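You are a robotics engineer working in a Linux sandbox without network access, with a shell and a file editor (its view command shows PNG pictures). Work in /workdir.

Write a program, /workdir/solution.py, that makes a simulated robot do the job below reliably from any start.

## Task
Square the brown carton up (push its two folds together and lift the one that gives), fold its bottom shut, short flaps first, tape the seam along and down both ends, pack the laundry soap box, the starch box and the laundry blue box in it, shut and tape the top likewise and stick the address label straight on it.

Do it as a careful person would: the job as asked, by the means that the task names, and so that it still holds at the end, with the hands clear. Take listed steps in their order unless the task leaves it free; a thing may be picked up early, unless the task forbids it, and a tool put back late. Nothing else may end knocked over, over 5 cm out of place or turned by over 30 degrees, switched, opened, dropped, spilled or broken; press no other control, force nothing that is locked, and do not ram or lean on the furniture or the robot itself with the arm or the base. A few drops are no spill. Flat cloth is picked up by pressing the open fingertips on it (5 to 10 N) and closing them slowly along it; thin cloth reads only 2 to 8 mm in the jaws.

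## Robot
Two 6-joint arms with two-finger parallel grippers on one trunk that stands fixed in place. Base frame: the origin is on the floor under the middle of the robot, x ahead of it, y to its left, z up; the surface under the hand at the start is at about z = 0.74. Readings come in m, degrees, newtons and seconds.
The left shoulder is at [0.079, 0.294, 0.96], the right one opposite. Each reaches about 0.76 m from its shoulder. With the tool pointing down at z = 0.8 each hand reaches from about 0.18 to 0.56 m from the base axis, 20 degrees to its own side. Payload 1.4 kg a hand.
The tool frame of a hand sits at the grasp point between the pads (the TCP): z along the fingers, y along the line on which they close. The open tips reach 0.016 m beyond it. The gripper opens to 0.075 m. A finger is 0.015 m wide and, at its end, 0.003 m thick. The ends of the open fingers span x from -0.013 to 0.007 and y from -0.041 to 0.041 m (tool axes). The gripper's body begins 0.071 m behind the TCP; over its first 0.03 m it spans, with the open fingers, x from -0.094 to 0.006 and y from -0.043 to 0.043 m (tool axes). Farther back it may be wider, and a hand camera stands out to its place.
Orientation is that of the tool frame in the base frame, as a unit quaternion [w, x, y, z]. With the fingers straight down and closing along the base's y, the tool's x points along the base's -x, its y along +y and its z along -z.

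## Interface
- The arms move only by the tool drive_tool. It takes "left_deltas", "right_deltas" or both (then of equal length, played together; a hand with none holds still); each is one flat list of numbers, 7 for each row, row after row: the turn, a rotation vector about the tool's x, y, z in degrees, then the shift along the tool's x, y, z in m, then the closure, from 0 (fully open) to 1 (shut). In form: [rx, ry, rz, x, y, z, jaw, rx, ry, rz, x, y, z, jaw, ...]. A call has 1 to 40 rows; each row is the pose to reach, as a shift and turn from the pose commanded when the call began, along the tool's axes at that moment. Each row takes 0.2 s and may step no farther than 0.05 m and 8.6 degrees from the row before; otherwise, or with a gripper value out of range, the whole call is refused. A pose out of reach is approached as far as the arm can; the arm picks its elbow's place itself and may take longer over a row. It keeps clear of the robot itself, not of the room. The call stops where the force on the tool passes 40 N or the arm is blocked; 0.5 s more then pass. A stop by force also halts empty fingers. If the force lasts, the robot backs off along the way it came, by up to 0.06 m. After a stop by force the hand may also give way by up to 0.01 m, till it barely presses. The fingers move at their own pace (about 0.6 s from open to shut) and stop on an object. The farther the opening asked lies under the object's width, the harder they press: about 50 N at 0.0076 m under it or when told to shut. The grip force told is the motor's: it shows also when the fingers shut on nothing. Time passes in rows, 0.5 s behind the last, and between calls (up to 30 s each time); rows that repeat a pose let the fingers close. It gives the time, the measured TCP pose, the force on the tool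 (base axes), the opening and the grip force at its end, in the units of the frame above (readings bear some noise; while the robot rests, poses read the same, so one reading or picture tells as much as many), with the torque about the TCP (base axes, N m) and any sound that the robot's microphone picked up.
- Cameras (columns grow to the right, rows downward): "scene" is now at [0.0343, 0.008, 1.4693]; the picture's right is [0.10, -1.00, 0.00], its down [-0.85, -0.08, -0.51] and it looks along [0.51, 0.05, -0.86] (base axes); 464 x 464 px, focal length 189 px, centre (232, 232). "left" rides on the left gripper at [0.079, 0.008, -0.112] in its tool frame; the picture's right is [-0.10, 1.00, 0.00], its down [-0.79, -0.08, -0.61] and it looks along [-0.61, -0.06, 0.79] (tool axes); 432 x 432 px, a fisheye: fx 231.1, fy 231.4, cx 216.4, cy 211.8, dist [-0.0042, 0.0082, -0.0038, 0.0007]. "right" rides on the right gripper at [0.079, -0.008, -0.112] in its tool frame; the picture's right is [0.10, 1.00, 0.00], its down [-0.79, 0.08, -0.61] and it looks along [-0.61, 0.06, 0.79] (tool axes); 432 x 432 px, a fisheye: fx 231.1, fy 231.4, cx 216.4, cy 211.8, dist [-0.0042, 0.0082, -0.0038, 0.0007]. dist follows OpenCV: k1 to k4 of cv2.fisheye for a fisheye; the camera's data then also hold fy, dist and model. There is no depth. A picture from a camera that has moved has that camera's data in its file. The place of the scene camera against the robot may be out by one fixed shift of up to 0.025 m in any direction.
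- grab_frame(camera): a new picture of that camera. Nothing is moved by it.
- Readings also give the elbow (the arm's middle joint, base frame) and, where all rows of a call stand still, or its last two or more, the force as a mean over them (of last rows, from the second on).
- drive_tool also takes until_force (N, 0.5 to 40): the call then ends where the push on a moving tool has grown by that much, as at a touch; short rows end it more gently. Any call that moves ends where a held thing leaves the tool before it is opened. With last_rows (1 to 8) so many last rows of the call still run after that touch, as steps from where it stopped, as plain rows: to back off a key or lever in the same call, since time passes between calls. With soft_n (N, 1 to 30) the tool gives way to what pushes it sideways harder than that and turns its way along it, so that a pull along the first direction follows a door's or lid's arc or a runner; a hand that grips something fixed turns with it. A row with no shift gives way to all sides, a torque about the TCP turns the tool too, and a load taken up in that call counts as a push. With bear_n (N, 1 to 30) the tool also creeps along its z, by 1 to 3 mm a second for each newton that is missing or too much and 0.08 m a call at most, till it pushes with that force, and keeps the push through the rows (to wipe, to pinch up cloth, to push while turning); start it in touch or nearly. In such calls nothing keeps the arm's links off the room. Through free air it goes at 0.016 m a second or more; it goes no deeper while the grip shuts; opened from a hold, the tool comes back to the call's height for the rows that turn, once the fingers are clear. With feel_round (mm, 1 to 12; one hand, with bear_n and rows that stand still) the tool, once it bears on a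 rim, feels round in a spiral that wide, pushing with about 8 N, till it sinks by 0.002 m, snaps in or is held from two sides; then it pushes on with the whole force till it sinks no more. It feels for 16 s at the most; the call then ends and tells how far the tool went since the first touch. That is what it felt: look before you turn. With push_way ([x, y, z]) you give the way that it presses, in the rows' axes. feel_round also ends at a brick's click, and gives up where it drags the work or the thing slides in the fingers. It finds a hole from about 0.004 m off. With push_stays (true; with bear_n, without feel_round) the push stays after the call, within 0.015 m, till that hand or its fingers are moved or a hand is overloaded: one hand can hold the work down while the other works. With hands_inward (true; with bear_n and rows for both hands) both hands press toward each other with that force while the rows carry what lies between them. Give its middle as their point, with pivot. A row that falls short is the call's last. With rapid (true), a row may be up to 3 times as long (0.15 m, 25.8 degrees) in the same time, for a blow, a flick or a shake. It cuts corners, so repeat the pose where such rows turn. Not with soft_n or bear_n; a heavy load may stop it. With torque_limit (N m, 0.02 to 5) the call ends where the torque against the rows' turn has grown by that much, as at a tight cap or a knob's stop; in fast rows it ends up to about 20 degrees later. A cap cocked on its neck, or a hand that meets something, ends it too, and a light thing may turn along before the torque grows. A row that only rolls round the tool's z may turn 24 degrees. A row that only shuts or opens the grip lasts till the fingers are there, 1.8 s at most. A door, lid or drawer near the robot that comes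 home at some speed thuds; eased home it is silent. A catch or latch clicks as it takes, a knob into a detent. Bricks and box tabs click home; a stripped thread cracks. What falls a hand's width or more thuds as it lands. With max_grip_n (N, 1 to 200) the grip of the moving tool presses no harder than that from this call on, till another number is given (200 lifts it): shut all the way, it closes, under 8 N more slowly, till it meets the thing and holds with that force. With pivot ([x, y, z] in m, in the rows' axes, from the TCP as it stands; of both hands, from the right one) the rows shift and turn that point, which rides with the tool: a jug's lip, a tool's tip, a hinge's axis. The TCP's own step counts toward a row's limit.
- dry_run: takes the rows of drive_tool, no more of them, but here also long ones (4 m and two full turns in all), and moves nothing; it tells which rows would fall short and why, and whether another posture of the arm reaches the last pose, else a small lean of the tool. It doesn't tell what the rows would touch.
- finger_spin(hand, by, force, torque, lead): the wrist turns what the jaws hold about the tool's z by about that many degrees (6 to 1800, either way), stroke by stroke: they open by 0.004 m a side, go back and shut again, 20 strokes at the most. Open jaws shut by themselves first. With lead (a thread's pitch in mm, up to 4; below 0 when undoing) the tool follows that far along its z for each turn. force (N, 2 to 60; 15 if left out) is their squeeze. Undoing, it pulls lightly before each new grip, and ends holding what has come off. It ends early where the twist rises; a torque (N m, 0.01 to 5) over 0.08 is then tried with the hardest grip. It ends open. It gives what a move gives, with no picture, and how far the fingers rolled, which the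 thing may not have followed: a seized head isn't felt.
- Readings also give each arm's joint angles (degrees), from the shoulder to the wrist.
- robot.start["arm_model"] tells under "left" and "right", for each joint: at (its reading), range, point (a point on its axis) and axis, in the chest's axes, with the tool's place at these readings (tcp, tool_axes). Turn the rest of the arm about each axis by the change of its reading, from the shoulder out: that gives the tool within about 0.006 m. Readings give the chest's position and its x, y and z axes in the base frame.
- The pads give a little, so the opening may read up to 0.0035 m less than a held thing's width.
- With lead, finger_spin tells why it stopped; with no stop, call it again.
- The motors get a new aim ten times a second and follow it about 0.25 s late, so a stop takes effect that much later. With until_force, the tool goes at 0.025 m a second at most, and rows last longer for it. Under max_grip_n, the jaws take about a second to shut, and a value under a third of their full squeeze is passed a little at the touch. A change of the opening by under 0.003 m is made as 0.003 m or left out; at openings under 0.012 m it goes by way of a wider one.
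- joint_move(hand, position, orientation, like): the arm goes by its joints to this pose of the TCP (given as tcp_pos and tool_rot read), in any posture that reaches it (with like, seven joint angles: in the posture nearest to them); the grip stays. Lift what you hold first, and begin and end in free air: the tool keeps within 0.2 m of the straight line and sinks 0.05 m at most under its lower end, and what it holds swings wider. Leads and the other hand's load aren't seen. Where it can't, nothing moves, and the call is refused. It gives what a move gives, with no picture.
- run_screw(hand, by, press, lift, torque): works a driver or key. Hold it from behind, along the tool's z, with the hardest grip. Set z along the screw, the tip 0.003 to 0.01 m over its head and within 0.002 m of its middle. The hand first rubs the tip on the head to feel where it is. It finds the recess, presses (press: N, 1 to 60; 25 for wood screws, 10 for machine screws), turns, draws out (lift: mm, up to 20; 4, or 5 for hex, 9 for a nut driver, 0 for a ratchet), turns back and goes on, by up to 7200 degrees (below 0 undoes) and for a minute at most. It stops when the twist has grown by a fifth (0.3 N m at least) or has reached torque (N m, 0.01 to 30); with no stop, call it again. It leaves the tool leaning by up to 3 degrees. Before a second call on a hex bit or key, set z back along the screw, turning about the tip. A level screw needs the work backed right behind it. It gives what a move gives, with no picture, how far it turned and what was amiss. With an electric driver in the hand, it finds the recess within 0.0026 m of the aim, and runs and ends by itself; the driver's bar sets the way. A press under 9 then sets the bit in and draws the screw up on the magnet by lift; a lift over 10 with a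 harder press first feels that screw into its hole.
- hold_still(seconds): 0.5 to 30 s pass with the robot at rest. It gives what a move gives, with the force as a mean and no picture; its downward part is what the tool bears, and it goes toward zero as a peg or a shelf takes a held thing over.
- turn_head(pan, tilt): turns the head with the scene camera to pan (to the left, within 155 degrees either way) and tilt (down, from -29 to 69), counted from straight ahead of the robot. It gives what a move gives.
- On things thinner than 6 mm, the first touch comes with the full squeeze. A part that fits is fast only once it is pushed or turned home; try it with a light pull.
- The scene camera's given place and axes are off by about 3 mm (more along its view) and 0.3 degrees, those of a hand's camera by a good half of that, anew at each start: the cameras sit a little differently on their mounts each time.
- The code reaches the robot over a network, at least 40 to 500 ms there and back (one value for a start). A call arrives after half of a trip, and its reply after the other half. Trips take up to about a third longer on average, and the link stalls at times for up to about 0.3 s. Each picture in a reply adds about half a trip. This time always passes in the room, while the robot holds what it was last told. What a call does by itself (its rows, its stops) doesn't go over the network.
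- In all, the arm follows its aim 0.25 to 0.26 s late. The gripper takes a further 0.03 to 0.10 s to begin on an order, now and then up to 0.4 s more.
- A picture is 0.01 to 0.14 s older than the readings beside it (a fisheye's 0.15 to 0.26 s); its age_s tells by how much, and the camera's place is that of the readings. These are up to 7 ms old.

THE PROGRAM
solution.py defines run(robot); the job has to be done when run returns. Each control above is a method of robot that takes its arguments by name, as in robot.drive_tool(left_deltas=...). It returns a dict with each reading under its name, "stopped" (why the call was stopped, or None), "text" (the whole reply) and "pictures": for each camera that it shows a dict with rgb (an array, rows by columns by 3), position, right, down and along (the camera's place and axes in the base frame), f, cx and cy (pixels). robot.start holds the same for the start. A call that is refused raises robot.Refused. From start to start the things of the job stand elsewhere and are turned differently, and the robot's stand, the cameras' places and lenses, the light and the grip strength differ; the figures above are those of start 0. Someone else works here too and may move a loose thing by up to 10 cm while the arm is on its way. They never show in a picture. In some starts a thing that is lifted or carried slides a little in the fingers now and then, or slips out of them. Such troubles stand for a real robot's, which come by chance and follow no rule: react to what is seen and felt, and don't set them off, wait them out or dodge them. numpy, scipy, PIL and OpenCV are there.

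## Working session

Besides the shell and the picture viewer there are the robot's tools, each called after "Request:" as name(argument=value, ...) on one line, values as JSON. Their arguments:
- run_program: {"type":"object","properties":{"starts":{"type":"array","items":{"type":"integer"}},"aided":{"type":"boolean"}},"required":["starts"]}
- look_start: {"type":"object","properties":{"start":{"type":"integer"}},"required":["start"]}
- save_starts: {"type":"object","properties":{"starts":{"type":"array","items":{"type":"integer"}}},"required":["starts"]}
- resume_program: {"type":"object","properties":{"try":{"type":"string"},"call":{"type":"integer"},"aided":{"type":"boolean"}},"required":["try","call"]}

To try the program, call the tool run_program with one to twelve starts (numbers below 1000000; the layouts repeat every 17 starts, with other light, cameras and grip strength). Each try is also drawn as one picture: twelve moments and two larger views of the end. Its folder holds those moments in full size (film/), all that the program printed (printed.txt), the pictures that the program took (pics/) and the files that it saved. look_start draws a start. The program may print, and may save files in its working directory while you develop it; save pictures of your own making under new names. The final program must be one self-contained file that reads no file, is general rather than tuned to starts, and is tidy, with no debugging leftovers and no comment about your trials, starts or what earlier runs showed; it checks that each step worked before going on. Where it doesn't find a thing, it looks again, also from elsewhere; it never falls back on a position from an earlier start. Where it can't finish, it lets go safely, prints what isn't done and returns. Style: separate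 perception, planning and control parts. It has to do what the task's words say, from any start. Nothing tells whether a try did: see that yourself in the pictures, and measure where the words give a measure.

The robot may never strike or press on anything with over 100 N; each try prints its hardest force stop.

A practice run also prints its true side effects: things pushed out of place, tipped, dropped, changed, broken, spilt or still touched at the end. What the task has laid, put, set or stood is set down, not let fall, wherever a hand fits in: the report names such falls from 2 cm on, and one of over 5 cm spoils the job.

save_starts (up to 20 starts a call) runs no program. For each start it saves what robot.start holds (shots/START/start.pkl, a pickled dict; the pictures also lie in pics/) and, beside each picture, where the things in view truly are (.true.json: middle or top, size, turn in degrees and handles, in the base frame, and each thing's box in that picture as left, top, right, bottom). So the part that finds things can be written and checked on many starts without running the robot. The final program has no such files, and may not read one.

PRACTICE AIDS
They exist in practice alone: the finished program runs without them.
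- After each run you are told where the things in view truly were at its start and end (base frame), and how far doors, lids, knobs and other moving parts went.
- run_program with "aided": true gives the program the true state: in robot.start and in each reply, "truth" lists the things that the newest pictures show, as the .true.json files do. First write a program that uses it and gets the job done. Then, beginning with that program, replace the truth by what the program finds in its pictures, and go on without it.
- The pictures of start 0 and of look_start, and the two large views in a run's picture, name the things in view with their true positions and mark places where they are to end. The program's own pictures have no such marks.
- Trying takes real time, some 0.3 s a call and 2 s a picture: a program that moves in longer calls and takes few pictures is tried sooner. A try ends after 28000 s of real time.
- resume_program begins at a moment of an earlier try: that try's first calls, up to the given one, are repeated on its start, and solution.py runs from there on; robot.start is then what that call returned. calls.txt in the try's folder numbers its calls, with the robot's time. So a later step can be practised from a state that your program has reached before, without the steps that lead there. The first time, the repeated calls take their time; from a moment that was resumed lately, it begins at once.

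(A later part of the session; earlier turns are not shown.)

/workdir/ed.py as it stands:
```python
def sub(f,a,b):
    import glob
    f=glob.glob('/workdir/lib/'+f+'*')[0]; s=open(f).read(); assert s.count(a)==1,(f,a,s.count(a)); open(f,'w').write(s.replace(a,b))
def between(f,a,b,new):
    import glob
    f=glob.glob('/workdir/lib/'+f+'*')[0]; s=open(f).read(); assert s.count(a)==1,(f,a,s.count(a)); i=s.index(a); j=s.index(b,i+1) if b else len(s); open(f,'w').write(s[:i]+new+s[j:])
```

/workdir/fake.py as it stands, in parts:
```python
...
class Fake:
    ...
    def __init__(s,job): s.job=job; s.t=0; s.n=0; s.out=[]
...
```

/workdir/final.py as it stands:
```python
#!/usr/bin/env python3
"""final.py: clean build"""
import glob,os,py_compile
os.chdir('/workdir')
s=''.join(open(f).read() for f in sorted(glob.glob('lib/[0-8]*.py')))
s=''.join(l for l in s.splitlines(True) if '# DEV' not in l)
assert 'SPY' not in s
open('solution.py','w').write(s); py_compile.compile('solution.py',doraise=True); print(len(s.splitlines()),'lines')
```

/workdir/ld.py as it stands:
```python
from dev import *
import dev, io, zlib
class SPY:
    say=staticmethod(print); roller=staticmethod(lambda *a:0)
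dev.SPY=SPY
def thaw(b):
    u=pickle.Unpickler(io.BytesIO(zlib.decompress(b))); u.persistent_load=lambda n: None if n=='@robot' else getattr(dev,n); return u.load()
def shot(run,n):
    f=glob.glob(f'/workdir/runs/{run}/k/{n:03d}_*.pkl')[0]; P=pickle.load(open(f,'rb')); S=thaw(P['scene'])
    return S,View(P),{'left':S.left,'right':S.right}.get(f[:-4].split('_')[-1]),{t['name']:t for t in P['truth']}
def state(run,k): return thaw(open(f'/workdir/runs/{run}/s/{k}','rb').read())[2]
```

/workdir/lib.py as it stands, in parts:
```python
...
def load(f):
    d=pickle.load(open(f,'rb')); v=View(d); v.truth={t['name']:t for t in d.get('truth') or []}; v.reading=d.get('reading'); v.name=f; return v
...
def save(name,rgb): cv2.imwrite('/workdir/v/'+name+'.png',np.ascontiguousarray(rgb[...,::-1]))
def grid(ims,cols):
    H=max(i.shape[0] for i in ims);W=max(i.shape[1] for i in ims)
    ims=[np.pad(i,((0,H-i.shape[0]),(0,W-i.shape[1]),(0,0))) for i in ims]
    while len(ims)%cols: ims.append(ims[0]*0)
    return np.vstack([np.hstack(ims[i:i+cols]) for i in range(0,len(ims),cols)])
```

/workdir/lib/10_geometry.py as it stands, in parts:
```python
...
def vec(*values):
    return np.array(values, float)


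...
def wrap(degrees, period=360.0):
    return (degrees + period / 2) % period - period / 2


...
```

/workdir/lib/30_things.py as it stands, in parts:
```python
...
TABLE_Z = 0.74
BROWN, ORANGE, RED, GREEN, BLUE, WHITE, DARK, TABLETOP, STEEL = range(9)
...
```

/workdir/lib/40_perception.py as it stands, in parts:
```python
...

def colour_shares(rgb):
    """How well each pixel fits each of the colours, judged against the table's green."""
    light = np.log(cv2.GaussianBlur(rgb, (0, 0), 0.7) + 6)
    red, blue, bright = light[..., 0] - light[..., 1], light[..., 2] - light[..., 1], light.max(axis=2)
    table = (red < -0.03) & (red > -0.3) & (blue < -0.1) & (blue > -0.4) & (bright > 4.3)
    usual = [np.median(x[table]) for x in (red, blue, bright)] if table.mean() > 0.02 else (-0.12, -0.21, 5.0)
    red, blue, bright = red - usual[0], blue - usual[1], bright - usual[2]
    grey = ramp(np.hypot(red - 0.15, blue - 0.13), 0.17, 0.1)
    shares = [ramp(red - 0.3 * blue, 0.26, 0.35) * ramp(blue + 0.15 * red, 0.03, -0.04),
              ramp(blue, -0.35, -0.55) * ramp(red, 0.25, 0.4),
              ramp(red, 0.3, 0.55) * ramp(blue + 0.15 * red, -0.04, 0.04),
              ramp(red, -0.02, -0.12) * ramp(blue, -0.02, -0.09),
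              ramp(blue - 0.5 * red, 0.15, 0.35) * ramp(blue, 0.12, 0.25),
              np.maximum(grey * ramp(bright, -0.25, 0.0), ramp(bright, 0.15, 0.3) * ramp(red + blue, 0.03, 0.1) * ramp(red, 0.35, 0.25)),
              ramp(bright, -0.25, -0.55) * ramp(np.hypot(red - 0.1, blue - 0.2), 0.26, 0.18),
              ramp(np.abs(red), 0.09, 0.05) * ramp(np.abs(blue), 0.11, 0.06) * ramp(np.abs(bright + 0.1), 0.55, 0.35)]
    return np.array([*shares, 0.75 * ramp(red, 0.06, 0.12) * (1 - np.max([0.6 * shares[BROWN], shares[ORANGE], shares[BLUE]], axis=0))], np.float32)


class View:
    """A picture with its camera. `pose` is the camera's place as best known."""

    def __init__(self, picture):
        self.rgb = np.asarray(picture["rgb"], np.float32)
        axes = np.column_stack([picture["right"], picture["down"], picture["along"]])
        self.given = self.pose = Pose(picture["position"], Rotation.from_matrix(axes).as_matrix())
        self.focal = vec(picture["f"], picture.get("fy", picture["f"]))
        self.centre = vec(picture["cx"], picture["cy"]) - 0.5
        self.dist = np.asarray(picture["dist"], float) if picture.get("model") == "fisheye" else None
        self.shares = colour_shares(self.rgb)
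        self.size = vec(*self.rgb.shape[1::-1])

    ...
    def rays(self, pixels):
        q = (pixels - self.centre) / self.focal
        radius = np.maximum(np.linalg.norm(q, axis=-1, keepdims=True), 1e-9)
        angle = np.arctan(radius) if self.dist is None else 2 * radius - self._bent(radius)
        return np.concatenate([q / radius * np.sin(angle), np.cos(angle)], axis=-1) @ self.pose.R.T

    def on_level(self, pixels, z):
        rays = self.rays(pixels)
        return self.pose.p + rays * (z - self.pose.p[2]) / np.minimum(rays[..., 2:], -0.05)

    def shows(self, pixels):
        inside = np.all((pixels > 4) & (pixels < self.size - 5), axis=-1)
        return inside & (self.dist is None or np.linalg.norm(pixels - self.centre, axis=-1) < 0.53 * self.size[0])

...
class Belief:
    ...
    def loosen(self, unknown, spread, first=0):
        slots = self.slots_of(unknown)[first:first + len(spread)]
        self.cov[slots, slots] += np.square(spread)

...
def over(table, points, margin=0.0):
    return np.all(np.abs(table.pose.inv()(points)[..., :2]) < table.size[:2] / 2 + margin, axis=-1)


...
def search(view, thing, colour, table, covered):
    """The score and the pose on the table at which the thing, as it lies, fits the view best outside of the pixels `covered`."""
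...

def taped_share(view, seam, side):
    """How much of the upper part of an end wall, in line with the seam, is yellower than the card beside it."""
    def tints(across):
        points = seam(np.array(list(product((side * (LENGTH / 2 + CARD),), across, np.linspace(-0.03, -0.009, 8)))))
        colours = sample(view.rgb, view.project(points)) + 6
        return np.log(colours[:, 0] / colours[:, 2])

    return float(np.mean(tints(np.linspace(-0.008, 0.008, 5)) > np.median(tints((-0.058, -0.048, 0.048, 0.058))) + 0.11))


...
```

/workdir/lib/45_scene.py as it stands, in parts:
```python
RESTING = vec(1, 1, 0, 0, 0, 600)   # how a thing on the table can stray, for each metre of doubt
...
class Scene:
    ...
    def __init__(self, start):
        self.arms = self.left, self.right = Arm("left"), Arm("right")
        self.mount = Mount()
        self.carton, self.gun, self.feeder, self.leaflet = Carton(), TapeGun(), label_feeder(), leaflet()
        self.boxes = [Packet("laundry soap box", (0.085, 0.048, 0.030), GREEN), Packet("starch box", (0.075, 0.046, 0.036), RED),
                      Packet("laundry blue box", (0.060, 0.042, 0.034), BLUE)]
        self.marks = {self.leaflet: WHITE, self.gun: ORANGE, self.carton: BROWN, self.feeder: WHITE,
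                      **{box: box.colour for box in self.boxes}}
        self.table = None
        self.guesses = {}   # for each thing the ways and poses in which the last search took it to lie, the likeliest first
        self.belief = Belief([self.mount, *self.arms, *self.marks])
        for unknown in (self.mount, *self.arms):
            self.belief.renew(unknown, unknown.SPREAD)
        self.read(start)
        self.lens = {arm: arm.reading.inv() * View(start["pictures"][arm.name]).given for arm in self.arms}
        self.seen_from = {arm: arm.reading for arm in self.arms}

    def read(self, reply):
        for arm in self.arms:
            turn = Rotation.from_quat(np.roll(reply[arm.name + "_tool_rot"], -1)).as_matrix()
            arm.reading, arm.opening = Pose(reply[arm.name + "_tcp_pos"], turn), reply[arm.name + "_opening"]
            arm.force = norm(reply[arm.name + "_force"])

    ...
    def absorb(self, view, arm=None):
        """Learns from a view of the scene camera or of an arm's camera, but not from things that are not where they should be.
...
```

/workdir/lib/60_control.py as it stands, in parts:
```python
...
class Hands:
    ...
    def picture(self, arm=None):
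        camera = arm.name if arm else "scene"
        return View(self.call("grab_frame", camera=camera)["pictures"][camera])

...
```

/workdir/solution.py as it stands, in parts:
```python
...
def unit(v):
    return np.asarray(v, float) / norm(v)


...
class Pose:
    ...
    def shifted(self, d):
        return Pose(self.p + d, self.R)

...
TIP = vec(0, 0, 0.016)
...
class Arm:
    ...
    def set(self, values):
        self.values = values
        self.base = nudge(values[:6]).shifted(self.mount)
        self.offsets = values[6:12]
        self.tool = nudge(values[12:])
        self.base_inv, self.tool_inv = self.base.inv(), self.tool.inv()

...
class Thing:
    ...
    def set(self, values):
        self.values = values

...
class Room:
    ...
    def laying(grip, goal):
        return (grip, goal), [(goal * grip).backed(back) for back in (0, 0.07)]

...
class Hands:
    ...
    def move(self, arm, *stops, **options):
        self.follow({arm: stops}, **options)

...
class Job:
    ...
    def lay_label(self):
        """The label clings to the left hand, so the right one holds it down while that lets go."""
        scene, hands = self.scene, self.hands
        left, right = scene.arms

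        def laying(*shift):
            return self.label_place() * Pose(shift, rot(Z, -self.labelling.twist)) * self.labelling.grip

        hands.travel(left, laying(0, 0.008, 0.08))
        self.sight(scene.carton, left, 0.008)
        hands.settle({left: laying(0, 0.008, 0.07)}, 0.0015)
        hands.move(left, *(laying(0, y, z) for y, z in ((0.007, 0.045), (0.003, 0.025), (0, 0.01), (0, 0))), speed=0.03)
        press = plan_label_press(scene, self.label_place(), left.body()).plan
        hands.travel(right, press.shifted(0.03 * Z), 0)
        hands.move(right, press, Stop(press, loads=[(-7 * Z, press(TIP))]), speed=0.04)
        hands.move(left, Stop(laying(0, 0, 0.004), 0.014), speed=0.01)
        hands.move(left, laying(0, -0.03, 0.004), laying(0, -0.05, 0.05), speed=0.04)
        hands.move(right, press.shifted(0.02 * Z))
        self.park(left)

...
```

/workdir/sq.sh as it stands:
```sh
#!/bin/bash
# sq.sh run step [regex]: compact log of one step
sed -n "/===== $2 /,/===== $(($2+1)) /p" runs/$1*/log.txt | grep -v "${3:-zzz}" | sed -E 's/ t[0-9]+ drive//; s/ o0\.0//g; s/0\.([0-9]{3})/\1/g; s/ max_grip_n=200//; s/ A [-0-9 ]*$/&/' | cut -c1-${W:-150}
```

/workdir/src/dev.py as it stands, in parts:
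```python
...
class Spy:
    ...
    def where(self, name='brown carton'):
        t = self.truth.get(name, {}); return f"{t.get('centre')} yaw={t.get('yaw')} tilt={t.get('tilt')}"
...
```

View /workdir/v/m.png

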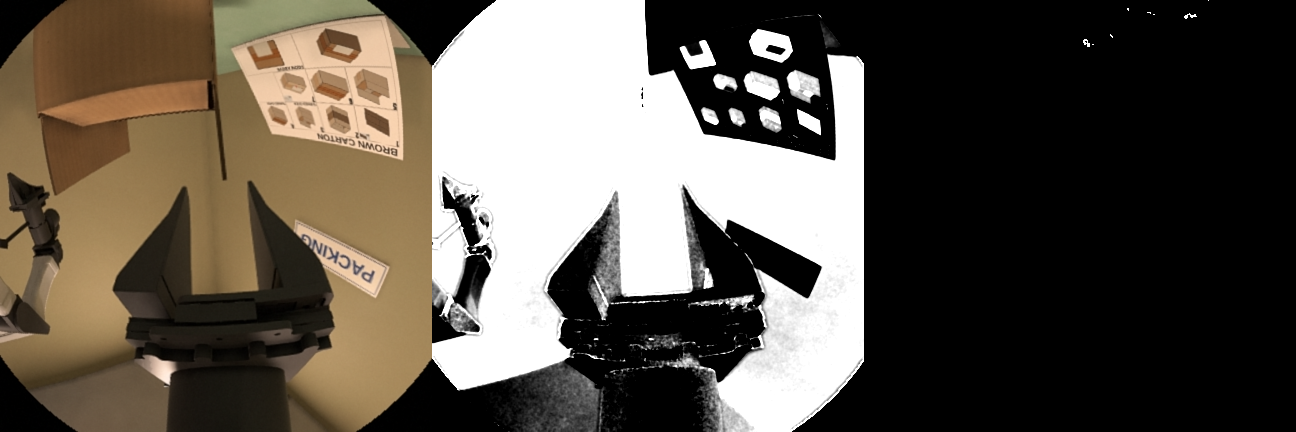

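```bash
cd /workdir; cat > t4.py <<'E'
from ld import *; from dev import *
import sys
def chans(rgb):
    light = np.log(cv2.GaussianBlur(np.float32(rgb), (0, 0), 0.7) + 6)
    return np.stack([light[..., 0] - light[..., 1], light[..., 2] - light[..., 1], light.max(axis=2)],-1)
for d in sorted(glob.glob('runs/095_start*')+glob.glob('runs/094_start*')):
    out={}
    S=None
    for f in sorted(glob.glob(d+'/k/*.pkl'))[1::3]:
        P=pickle.load(open(f,'rb')); cam=f[:-4].split('_')[-1]
        S=S or thaw(P['scene'])
        v=View(P); px=np.moveaxis(np.mgrid[:v.rgb.shape[0]:4,:v.rgb.shape[1]:4][::-1],0,-1)
        m=over(S.table,v.on_level(px,TABLE_Z),-0.03)&v.shows(px)&(v.rays(px)[...,2]<-0.05)
        c=chans(v.rgb)[::4,::4][m]; c=c[(c[:,0]<0.1)&(c[:,2]>4.3)&(c[:,1]<-0.03)]
        if len(c)>800: out.setdefault(cam,[]).append(np.median(c,0))
    print(d[5:],*(f"{k[0]} {np.median(x,0).round(2)} sd{np.std(x,0).round(2)}" for k,x in sorted(out.items())))
E
OMP_NUM_THREADS=1 python3 t4.py; grep -n "View(" lib/*.py *.py | cut -c1-160
```

```text
094_start16 r [-0.15 -0.2   4.95] sd[0.   0.01 0.03] s [-0.14 -0.21  5.  ] sd[0. 0. 0.]
094_start18 l [-0.09 -0.22  4.96] sd[0.   0.01 0.05] r [-0.1  -0.21  5.03] sd[0.01 0.01 0.05] s [-0.1  -0.23  4.85] sd[0. 0. 0.]
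094_start19 l [-0.16 -0.17  4.91] sd[0.   0.01 0.08] r [-0.13 -0.18  4.92] sd[0.   0.01 0.08] s [-0.18 -0.18  4.88] sd[0. 0. 0.]
094_start23 l [-0.14 -0.22  5.01] sd[0.   0.   0.04] r [-0.16 -0.19  4.93] sd[0.01 0.01 0.08] s [-0.2  -0.18  5.02] sd[0.   0.   0.02]
094_start25 l [-0.13 -0.21  5.06] sd[0.   0.   0.04] r [-0.15 -0.22  5.03] sd[0.01 0.02 0.06] s [-0.12 -0.22  4.97] sd[0.   0.   0.01]
094_start26 l [-0.14 -0.23  4.94] sd[0. 0. 0.] r [-0.14 -0.25  4.71] sd[0.   0.   0.06] s [-0.11 -0.25  4.88] sd[0. 0. 0.]
094_start27 l [-0.13 -0.14  5.05] sd[0.01 0.01 0.09] r [-0.09 -0.22  4.92] sd[0.   0.   0.06] s [-0.14 -0.16  5.01] sd[0. 0. 0.]
094_start30 l [-0.16 -0.22  5.08] sd[0.01 0.01 0.09] r [-0.19 -0.19  5.07] sd[0.   0.01 0.06] s [-0.12 -0.24  4.95] sd[0.   0.01 0.01]
095_start16 l [-0.13 -0.21  4.94] sd[0.   0.   0.08] r [-0.14 -0.19  4.94] sd[0.01 0.01 0.06] s [-0.15 -0.21  5.01] sd[0.   0.   0.01]
095_start18 l [-0.09 -0.22  4.99] sd[0.   0.   0.06] r [-0.1  -0.21  5.03] sd[0.01 0.01 0.04] s [-0.1  -0.23  4.84] sd[0. 0. 0.]
095_start21 l [-0.14 -0.21  5.01] sd[0.   0.   0.04] r [-0.14 -0.21  5.  ] sd[0.01 0.01 0.07] s [-0.13 -0.21  4.98] sd[0.   0.   0.01]
095_start22 l [-0.15 -0.22  5.01] sd[0.   0.   0.05] r [-0.08 -0.26  4.91] sd[0.   0.01 0.07] s [-0.16 -0.21  4.93] sd[0.   0.   0.01]
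095_start26 l [-0.14 -0.24  4.92] sd[0.   0.01 0.06] r [-0.14 -0.24  4.82] sd[0.   0.01 0.08] s [-0.11 -0.25  4.88] sd[0.   0.   0.02]
095_start27 l [-0.14 -0.15  5.01] sd[0.   0.01 0.04] r [-0.09 -0.21  5.02] sd[0.   0.01 0.07] s [-0.15 -0.16  5.01] sd[0. 0. 0.]
095_start29 r [-0.12 -0.22  4.95] sd[0.   0.01 0.06] s [-0.08 -0.26  4.98] sd[0.   0.01 0.01]
095_start31 l [-0.17 -0.19  4.99] sd[0.   0.01 0.18] r [-0.14 -0.21  5.02] sd[0.01 0.01 0.08] s [-0.17 -0.19  4.98] sd[0.   0.01 0.02]
lib/45_scene.py:24:        self.lens = {arm: arm.reading.inv() * View(start["pictures"][arm.name]).given for arm in self.arms}
lib/60_control.py:37:        return View(self.call("grab_frame", camera=camera)["pictures"][camera])
lay.py:11:        v=View(pickle.load(open(f'shots/{s}/start.pkl','rb'))['pictures']['scene'])
ld.py:10:    return S,View(P),{'left':S.left,'right':S.right}.get(f[:-4].split('_')[-1]),{t['name']:t for t in P['truth']}
lib.py:5:    d=pickle.load(open(f,'rb')); v=View(d); v.truth={t['name']:t for t in d.get('truth') or []}; v.reading=d.get('reading'); v.name=f; return v
off1.py:6:    S.discover(View(P[0]),None,list(S.marks),False); T=layouts.things(s)
off4.py:7:        S.read(p['reading']); v=View(p); cam=f[:-4].split('_')[-1]
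p1.py:11:        t=time.time(); S.read(p['reading']); v=View(p); cam=f[:-4].split('_')[-1]
p2.py:19:    S.read(P[0]['reading']); S.discover(View(P[0]),list(S.marks))
p2.py:30:        S.read(p['reading']); S.absorb(View(p),{'left':S.left,'right':S.right}.get(f[:-4].split('_')[-1]))
solution.py:922:        self.lens = {arm: arm.reading.inv() * View(start["pictures"][arm.name]).given for arm in self.arms}
solution.py:1922:        return View(self.call("grab_frame", camera=camera)["pictures"][camera])
t4.py:12:        v=View(P); px=np.moveaxis(np.mgrid[:v.rgb.shape[0]:4,:v.rgb.shape[1]:4][::-1],0,-1)
t5.py:15:    t=time.time(); v=View(P); miss=S.discover(v,None,list(S.marks),False); t=time.time()-t
```

```bash
cd /workdir; cat > e_.py <<'E'
from ed import *
between('40','def colour_shares(rgb):','    grey = ramp','''def tints_of(rgb):
    """Each pixel's red and blue against its green, and its brightness, all as logarithms."""
    light = np.log(cv2.GaussianBlur(np.float32(rgb), (0, 0), 0.7) + 6)
    return np.array([light[..., 0] - light[..., 1], light[..., 2] - light[..., 1], light.max(axis=2)])


def table_tints(tints, usual=None):
    """The table's tints in a picture, where they are near the `usual` ones; without those, it is the least red of the large areas."""
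    lit = tints[2] > 4.3
    if usual is None:
        usual = vec(np.percentile(tints[0][lit], 4) + 0.01, -0.21, 5.0)
    table = lit & (np.abs(tints[0] - usual[0]) < 0.07) & (np.abs(tints[1] - usual[1]) < 0.16)
    return np.median(tints[:, table], axis=1) if table.mean() > 0.02 else usual


def colour_shares(rgb, usual):
    """How well each pixel fits each of the colours, judged against the table's green."""
    tints = tints_of(rgb)
    red, blue, bright = tints - table_tints(tints, usual)[:, None, None]
''')
sub('40','''    def __init__(self, picture):
        self.rgb''','''    def __init__(self, picture, usual=None):
        self.rgb''')
sub('40','colour_shares(self.rgb)','colour_shares(self.rgb, usual)')
sub('45','''        self.seen_from = {''','''        self.tints = {camera: table_tints(tints_of(picture["rgb"])) for camera, picture in start["pictures"].items()}
        self.seen_from = {''')
sub('60','''["pictures"][camera])''','''["pictures"][camera], self.scene.tints[camera])''')
sub('40','''def taped_share(view, seam, side):
    """How much of the upper part of an end wall, in line with the seam, is yellower than the card beside it."""
    def tints(across):''','''def taped_share(view, seam, side):
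    """How much of the upper part of an end wall, in line with the seam, is yellower than the card beside it."""
    def yellowness(across):''')
sub('40','np.mean(tints(np.linspace(-0.008, 0.008, 5)) > np.median(tints(','np.mean(yellowness(np.linspace(-0.008, 0.008, 5)) > np.median(yellowness(')
E
python3 e_.py; sed -n 1,36p lib/40_perception.py; cat ed.py; sed -n 1,105p lib/99_dev.py | grep -n "View\|picture" | cut -c1-220; grep -n "pictures\|View" fake.py | cut -c1-260
```

```text
# ============================================================================
# Perception
# ============================================================================

def ramp(x, low, high):
    return np.clip((x - low) / (high - low), 0, 1)


def tints_of(rgb):
    """Each pixel's red and blue against its green, and its brightness, all as logarithms."""
    light = np.log(cv2.GaussianBlur(np.float32(rgb), (0, 0), 0.7) + 6)
    return np.array([light[..., 0] - light[..., 1], light[..., 2] - light[..., 1], light.max(axis=2)])


def table_tints(tints, usual=None):
    """The table's tints in a picture, where they are near the `usual` ones; without those, it is the least red of the large areas."""
    lit = tints[2] > 4.3
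    if usual is None:
        usual = vec(np.percentile(tints[0][lit], 4) + 0.01, -0.21, 5.0)
    table = lit & (np.abs(tints[0] - usual[0]) < 0.07) & (np.abs(tints[1] - usual[1]) < 0.16)
    return np.median(tints[:, table], axis=1) if table.mean() > 0.02 else usual


def colour_shares(rgb, usual):
    """How well each pixel fits each of the colours, judged against the table's green."""
    tints = tints_of(rgb)
    red, blue, bright = tints - table_tints(tints, usual)[:, None, None]
    grey = ramp(np.hypot(red - 0.15, blue - 0.13), 0.17, 0.1)
    shares = [ramp(red - 0.3 * blue, 0.26, 0.35) * ramp(blue + 0.15 * red, 0.03, -0.04),
              ramp(blue, -0.35, -0.55) * ramp(red, 0.25, 0.4),
              ramp(red, 0.3, 0.55) * ramp(blue + 0.15 * red, -0.04, 0.04),
              ramp(red, -0.02, -0.12) * ramp(blue, -0.02, -0.09),
              ramp(blue - 0.5 * red, 0.15, 0.35) * ramp(blue, 0.12, 0.25),
              np.maximum(grey * ramp(bright, -0.25, 0.0), ramp(bright, 0.15, 0.3) * ramp(red + blue, 0.03, 0.1) * ramp(red, 0.35, 0.25)),
def sub(f,a,b):
    import glob
    f=glob.glob('/workdir/lib/'+f+'*')[0]; s=open(f).read(); assert s.count(a)==1,(f,a,s.count(a)); open(f,'w').write(s.replace(a,b))
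def between(f,a,b,new):
    import glob
    f=glob.glob('/workdir/lib/'+f+'*')[0]; s=open(f).read(); assert s.count(a)==1,(f,a,s.count(a)); i=s.index(a); j=s.index(b,i+1) if b else len(s); open(f,'w').write(s[:i]+new+s[j:])
27:                c = kw['camera']; s.pic = dict(rep['pictures'][c]); s.camera = c; return rep
102:            for c in ('scene', 'left', 'right'): cv2.imwrite(f'k/end_{c}.jpg', np.asarray(S.grab_frame(camera=c)['pictures'][c]['rgb'])[..., ::-1])
```

Request:
save_starts(starts=[29,100,101,102,103,104,105,106,107,108,109,110,111,112,113,114,115,116,117,118])

```text
shots/29: start.pkl, pics/000_scene.true.json, pics/000_right.true.json, pics/000_left.true.json
shots/100: start.pkl, pics/000_scene.true.json, pics/000_right.true.json, pics/000_left.true.json
shots/101: start.pkl, pics/000_scene.true.json, pics/000_right.true.json, pics/000_left.true.json
shots/102: start.pkl, pics/000_scene.true.json, pics/000_right.true.json, pics/000_left.true.json
shots/103: start.pkl, pics/000_scene.true.json, pics/000_right.true.json, pics/000_left.true.json
shots/104: start.pkl, pics/000_scene.true.json, pics/000_right.true.json, pics/000_left.true.json
shots/105: start.pkl, pics/000_scene.true.json, pics/000_right.true.json, pics/000_left.true.json
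shots/106: start.pkl, pics/000_scene.true.json, pics/000_right.true.json, pics/000_left.true.json
shots/107: start.pkl, pics/000_scene.true.json, pics/000_right.true.json, pics/000_left.true.json
shots/108: start.pkl, pics/000_scene.true.json, pics/000_right.true.json, pics/000_left.true.json
shots/109: start.pkl, pics/000_scene.true.json, pics/000_right.true.json, pics/000_left.true.json
shots/110: start.pkl, pics/000_scene.true.json, pics/000_right.true.json, pics/000_left.true.json
shots/111: start.pkl, pics/000_scene.true.json, pics/000_right.true.json, pics/000_left.true.json
shots/112: start.pkl, pics/000_scene.true.json, pics/000_right.true.json, pics/000_left.true.json
shots/113: start.pkl, pics/000_scene.true.json, pics/000_right.true.json, pics/000_left.true.json
shots/114: start.pkl, pics/000_scene.true.json, pics/000_right.true.json, pics/000_left.true.json
shots/115: start.pkl, pics/000_scene.true.json, pics/000_right.true.json, pics/000_left.true.json
shots/116: start.pkl, pics/000_scene.true.json, pics/000_right.true.json, pics/000_left.true.json
shots/117: start.pkl, pics/000_scene.true.json, pics/000_right.true.json, pics/000_left.true.json
shots/118: start.pkl, pics/000_scene.true.json, pics/000_right.true.json, pics/000_left.true.json
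```

```bash
cd /workdir; cat > t4.py <<'E'
from ld import *; from dev import *
rows=[];ims=[]
for d in sorted(glob.glob('shots/*')):
    st=pickle.load(open(d+'/start.pkl','rb'))
    for c,p in st['pictures'].items():
        T=tints_of(p['rgb']); u=table_tints(T); v=View(p,u)
        sh=(v.shares[TABLETOP]>0.5)
        px=np.argwhere(sh)[:,::-1]; w=v.on_level(px,TABLE_Z)
        rows.append((*u,sh.mean(),np.mean((w[:,0]>0.1)&(w[:,0]<1.15)),d[6:]+c[0])); ims.append((v.rgb,sh))
A=np.array([r[:5] for r in rows]); print(len(A),A.min(0),A.max(0),A.std(0))
idx=[*np.argsort(A[:,0])[[0,-1]],*np.argsort(A[:,1])[[0,-1]],*np.argsort(A[:,3])[:2],*np.argsort(A[:,4])[:2]]
for i in idx: print(rows[i][5],A[i].round(2))
save('m',grid([cv2.resize(np.uint8(np.where(ims[i][1][...,None],ims[i][0]*0.5+(0,0,120),ims[i][0])),(300,300)) for i in idx],4))
S,_,arm,_=shot('095_start29',76); P=pickle.load(open('runs/095_start29/k/076_left.pkl','rb'))
u=table_tints(tints_of(pickle.load(open('shots/29/start.pkl','rb'))['pictures']['left']['rgb'])); print(u)
S.belief.loosen(S.carton,RESTING*0.01); print({k.name:v for k,v in S.absorb(View(P,u),arm).items()})
E
OMP_NUM_THREADS=1 python3 t4.py
```

```text
111 [-0.204 -0.28   4.762  0.048  0.991] [-0.014 -0.121  5.28   0.346  1.   ] [0.034 0.031 0.096 0.08  0.002]
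117l [-0.2  -0.18  4.96  0.22  1.  ]
29l [-0.01 -0.28  4.9   0.24  1.  ]
29l [-0.01 -0.28  4.9   0.24  1.  ]
14r [-0.18 -0.12  5.03  0.24  1.  ]
117s [-0.18 -0.17  5.05  0.05  1.  ]
11s [-0.18 -0.19  5.03  0.05  1.  ]
2l [-0.14 -0.17  4.97  0.11  0.99]
11r [-0.13 -0.22  4.95  0.18  0.99]
[-0.014 -0.28   4.901]
{'leaflet': (103, 0.9245401863721618), 'tape gun': (0, 0.0), 'carton': (106, 0.9255393603232063), 'label feeder': (0, 0.0), 'laundry soap box': (0, 0.0), 'starch box': (0, 0.0), 'laundry blue box': (0, 0.0)}
```

View /workdir/v/m.png

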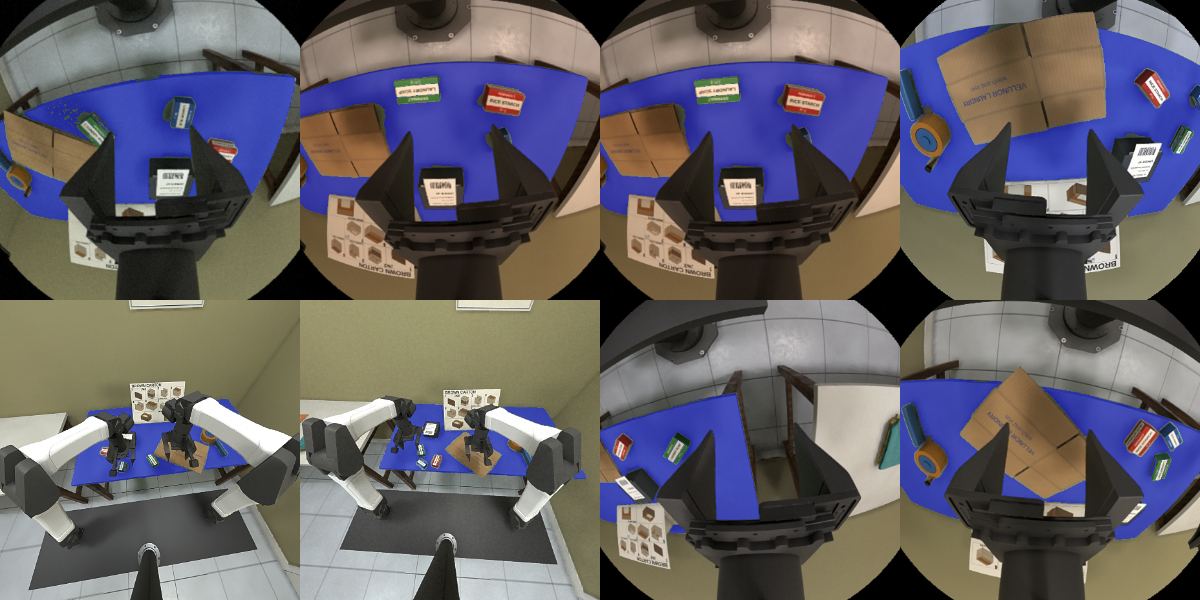

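```bash
cd /workdir; cat > e_.py <<'E'
from ed import *
sub('40','''        usual = vec(np.percentile(tints[0][lit], 4) + 0.01, -0.21, 5.0)
''','''        reds = [red for red in np.arange(-0.35, 0.05, 0.01) if np.mean(lit & (np.abs(tints[0] - red) < 0.03)) > 0.025]
        usual = vec(min(reds, default=-0.16) + 0.025, -0.21, 5.0)
''')
E
python3 e_.py; OMP_NUM_THREADS=1 python3 t4.py | head -3; W=190 ./sq.sh 095_start16 3 | head -16; W=190 ./sq.sh 095_start31 7 | grep -B7 -A8 MISHAP; grep -n "def plan_label\b" -A32 lib/52_moves.py;  grep -n "^LABEL" lib/*.py
```

```text
111 [-0.205 -0.28   4.763  0.048  0.991] [-0.014 -0.121  5.28   0.346  1.   ] [0.034 0.031 0.096 0.08  0.002]
117l [-0.2  -0.18  4.97  0.22  1.  ]
29l [-0.01 -0.28  4.9   0.24  1.  ]
64 # ===== 3 stand the carton bottom up real 130
64 # goal [ 0.49 -0.18  0.86] 128
64 # plan_work_place left c46.0 camera=1 skew=72 bend=-25 ease=0.5 (13s)
65 R11 R[114 -511 999 F 1 -3 2] 
66 L32 L[341 -239 882 F 0 -0 1 o73.2] 
67 look left carton 67/0.67 A 79 0 0 0 0 0 0 0 0
68 L4 L[324 -210 878 F 0 -1 -1 o73.2] 
69 L2 L[323 -214 884 F -0 0 -3 o73.2] 
70 L4 L[362 -218 887 F -1 3 1 o73.2] 
71 L4 L[367 -222 905 F 0 -0 -1 o20.0] 
72 L1 L[367 -222 905 F 1 -1 -1] 
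72 # MISHAP the hand has not got hold of the flap
73 t136 hold_ seconds=1 
74 L6 until_force=20 L[366 -221 976 F -1 1 -1] 
75 L29 L[122 514 1.005 F 0 -1 -1] 
76 look scene carton 74/0.77 A 79 0 0 0 0 0 0 0 0
213 R4 R[255 045 1.022 F -3 6 -4 o21.6] 
214 look right gun 70/0.83 [15 -3 7] A 90 90 90 90 90 0 0 0 0
214 # roll -117 -60 42 | bel -112 -2 -59 | true -115 3 -65 L 44 ax -2 -0 | fix 5 -0 -0 grip -0 -2 1
215 R4 R[265 029 1.030 F -2 7 -5 o21.6] @329 -198 859 y-53 t90 !! heard: snap
216 R5 R[247 059 1.031 F 1 -1 -4 o21.6] @328 -199 859 y-53 t90
217 L5 L[391 -050 939 F 0 -0 -2] 
218 L22 L[103 531 995 F -1 1 -1] 
218 # MISHAP the right hand finds no clear way
219 t474 hold_ seconds=1 
220 R4 until_force=20 R[209 050 1.038 F 1 1 -5 o21.6] 
221 R40 R[271 -610 825 F -0 1 -2 o21.6] 
222 R2 R[255 -608 817 F 0 0 -2 o21.6] 
223 R4 R[259 -609 772 F -0 -1 -3 o21.6] 
224 R19 until_force=8 R[262 -610 765 F 1 -2 -0 o21.6]  !! stopped in row 12 (right hand): the force on the tool changed by as much as was asked; the commanded pose now lies on the row's line
225 R1 R[263 -609 765 F -1 -0 -0 o41.6] 
226 R4 R[241 -614 826 F -0 0 -2 o41.6] 
515:def plan_label(scene):
516-    """The left hand takes the label's free end and lays it lengthwise on the top, toward the front wall as the leaflet shows.
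517-
518-    `grip` is the tool in the label's frame and `place` the label in the seam's; a label that is pinched aslant droops aside by `twist`.
519-    """
520-    carton, source, seam = scene.carton, scene.feeder.pose * LABEL.pose, seam_of(scene.carton, TOP)
521-    front = -np.sign(carton.pose.y @ seam.y)
522-
523-    def build(side, yaw, tilt, camera):
524-        R = frame(cos(tilt) * heading(90 + yaw) - sin(tilt) * Z, camera * heading(yaw))
525-        grip = tool_at(vec(np.clip(yaw / 30, -1, 1) * 0.022, 0.009 - LABEL.size[1] / 2, 0), R, vec(0, 0, 0.012))
526-        place = Pose((0, side * 0.024, 0.001), rot(Z, -90))
527-        taking, laying = source * grip, seam * place * grip
528-        keys = [taking, taking.backed(0.04), laying, laying.backed(0.04), laying.shifted(0.07 * Z)]
529-        clear = walls.gap(body_at(scene.left, keys[:2], hand)) > 0.01
530-        return Labelling(grip, place, 0.6 * tilt * sin(yaw)) if clear else None, keys
531-
532-    room, walls, hand = Room.of(scene, scene.left, (scene.feeder, carton, scene.right)), Room(carton.blocks()), hand_balls(0.026)
533-    return need(choose(scene.left, build, room, hand=hand, side=ranked(4.0, front, -front), yaw=around(0, 15, 3, 2.0),
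534-                       tilt=ranked(2.0, 14, 19, 24, 29), camera=ranked(0, 1, -1)), "take the label")
535-
536-
537-def plan_label_press(scene, place, balls):
538-    """The right hand's fingertips on the far half of the label."""
539-    spots = [(cost, place(y * Y)) for cost, y in ranked(1.0, 0.025, 0.04, 0.01)]
540-    return plan_touch(scene, scene.right, balls, point=spots, azimuth=around(yaw_of(place.p - scene.right.mount), 12, 5, 0.2),
541-                      tilt=ranked(0.7, 10, 25, 40, 50, 58), roll=[(0, 0)])
lib/30_things.py:142:LABEL = Block(Pose((0, -0.026, 0.0378)), (0.076, 0.114, 0.0005), WHITE)
lib/30_things.py:143:LABEL_AREA = LABEL.size[0] * LABEL.size[1]
```

```bash
cd /workdir; cat > t6.py <<'E'
from ld import *; from dev import *
import re
for d in sorted(d for r in sys.argv[1:] for d in glob.glob(f'runs/{r}_start*')):
    log=open(d+'/log.txt').read()
    if '===== 20' not in log: continue
    plan=re.findall(r'plan_label left (.*?) \(',log)[-1]
    a,b,c=(int(re.search(rf'(\d+) # ===== {k} ',log).group(1)) for k in (17,19,20))
    out=[]
    for f in sorted(glob.glob(d+'/k/*.pkl')):
        n=int(os.path.basename(f)[:3])
        if a<n<=c:
            P=pickle.load(open(f,'rb')); T={t['name']:t for t in P['truth']}
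            if 'address label' in T and 'brown carton' in T and n>b-18: out.append((n,wrap(T['address label'].get('yaw',0)-T['brown carton']['yaw'],90),np.round(1000*(np.array(T['address label']['centre'])))))
    print(d[5:],plan,[(n,s) for n,s,_ in out],re.findall(r'is (\S+) degrees off',open(d+'/printed.txt').read()))
E
python3 t6.py 090 091 093 094 095
```

```text
091_start15 c2.0 side=-1 yaw=0 tilt=19 camera=1 [(535, -45.0), (540, -45.0), (542, 1.0), (555, 1.0)] ['0.0']
091_start4 c2.0 side=1 yaw=0 tilt=19 camera=-1 [(522, -43.0), (524, 0.0), (536, 0.0)] ['0.0']
091_start5 c0.3 side=1 yaw=0 tilt=14 camera=-1 [(523, -36.0), (525, 0.0), (539, 0.0)] ['0.0']
093_start17 c2.0 side=1 yaw=0 tilt=19 camera=-1 [(492, -18.0), (497, -19.0), (499, 0.0), (513, -2.0)] ['1.4']
093_start20 c2.0 side=1 yaw=-15 tilt=14 camera=-1 [(484, -12.0), (489, -14.0), (491, 0.0), (504, 0.0)] ['0.0']
093_start24 c2.2 side=1 yaw=-15 tilt=14 camera=1 [(605, 25.0), (607, 25.0), (612, 24.0), (614, 0.0), (626, 0.0)] ['0.0']
093_start28 c2.0 side=-1 yaw=0 tilt=19 camera=1 [(490, -41.0), (492, -41.0), (496, -41.0), (498, 1.0), (510, 1.0)] ['0.0']
094_start19 c4.0 side=1 yaw=-30 tilt=14 camera=1 [(515, -24.0), (517, -1.0), (532, 6.0)] ['5.2']
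094_start23 c4.0 side=-1 yaw=-15 tilt=19 camera=-1 [(489, -35.0), (491, -35.0), (496, -37.0), (498, 1.0), (510, 1.0)] ['0.0']
094_start25 c0.3 side=1 yaw=0 tilt=14 camera=1 [(569, 26.0), (576, 26.0), (578, 1.0), (590, 1.0)] ['0.0']
094_start30 c2.0 side=1 yaw=0 tilt=19 camera=-1 [(489, -34.0), (492, -34.0), (496, -35.0), (498, 0.0), (510, 0.0)] ['0.0']
095_start16 c4.0 side=1 yaw=-30 tilt=14 camera=1 [(537, 38.0), (539, 2.0), (553, 4.0)] ['3.7']
095_start18 c4.3 side=-1 yaw=-30 tilt=14 camera=-1 [(504, -4.0), (506, -4.0), (510, -8.0), (512, 1.0), (524, 4.0)] ['4.3']
095_start21 c2.0 side=1 yaw=0 tilt=19 camera=-1 [(507, 44.0), (509, 0.0), (521, -1.0)] ['1.2']
095_start22 c2.0 side=1 yaw=0 tilt=19 camera=1 [(528, 1.0), (541, 1.0)] ['0.0']
095_start26 c4.6 side=-1 yaw=-30 tilt=14 camera=1 [(485, 44.0), (487, 44.0), (491, -45.0), (493, 3.0), (506, 3.0)] ['2.6']
095_start27 c2.0 side=1 yaw=0 tilt=19 camera=-1 [(499, -1.0), (504, -2.0), (506, -1.0), (518, -2.0)] ['1.6']
095_start31 c6.0 side=1 yaw=-15 tilt=24 camera=1 [(516, -31.0), (521, -33.0), (523, 2.0), (536, 1.0)] ['1.2']
```

```bash
cd /workdir; cat > e_.py <<'E'
from ed import *
sub('70','''        hands.move(left, laying(0, -0.03, 0.004), laying(0, -0.05, 0.05), speed=0.04)
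''','''        away = unit((laying(0, 0, 0)(TIP) - press(TIP)) * (1, 1, 0))
        hands.move(left, laying(0, 0, 0.004).shifted(0.03 * away), laying(0, 0, 0.05).shifted(0.05 * away), speed=0.04)
''')
E
python3 e_.py; grep -n "View(\|Scene(" fake.py | cut -c1-250; OMP_NUM_THREADS=1 timeout 300 python3 fake.py 2 2>&1 | tail -3; ./final.py; python3 -m pyflakes solution.py 2>&1 | head; python3 - <<'E'
import ast,re
s=open('/workdir/solution.py').read(); t=ast.parse(s)
names=set()
for n in ast.walk(t):
    if isinstance(n,(ast.FunctionDef,ast.ClassDef)): names.add(n.name)
    if isinstance(n,(ast.Import,ast.ImportFrom)): names|={(a.asname or a.name) for a in n.names}
for n in t.body:
    if isinstance(n,ast.Assign):
        for x in ast.walk(n.targets[0]):
            if isinstance(x,ast.Name): names.add(x.id)
print([n for n in names if len(re.findall(r'\b'+re.escape(n)+r'\b',s))<2])
print(max(map(len,s.splitlines())))
E
sed -n 1,32p solution.py; grep -n -i "start [0-9]\|run [0-9]\|trial\|debug\|truth\|open(" solution.py
```

```text
The label covers 100% of its size on the carton and is 0.0 degrees off straight.
2 sim 1168 calls 359 real 89 
2814 lines
python3.13: No module named pyflakes
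['__mul__', 'run', '__call__']
158
"""Squares up a flat carton, shuts and tapes its bottom, packs three boxes into it, shuts and tapes its top and labels it.

The parts, each of which builds on those before it:
  models      geometry, the arms and the things of the job
  perception  finding the things in the pictures and keeping track of them
  planning    grips, ways and places that the arms can reach without touching anything else
  control     moving the hands, and the steps of the job with their checks
"""

import copy
import math
import re
from collections import defaultdict, namedtuple
from contextlib import suppress
from functools import partial
from itertools import product

import cv2
import numpy as np
from scipy import ndimage
from scipy.spatial.distance import cdist
from scipy.spatial.transform import Rotation


# ============================================================================
# Geometry
# ============================================================================

X, Y, Z = np.eye(3)


def vec(*values):
```

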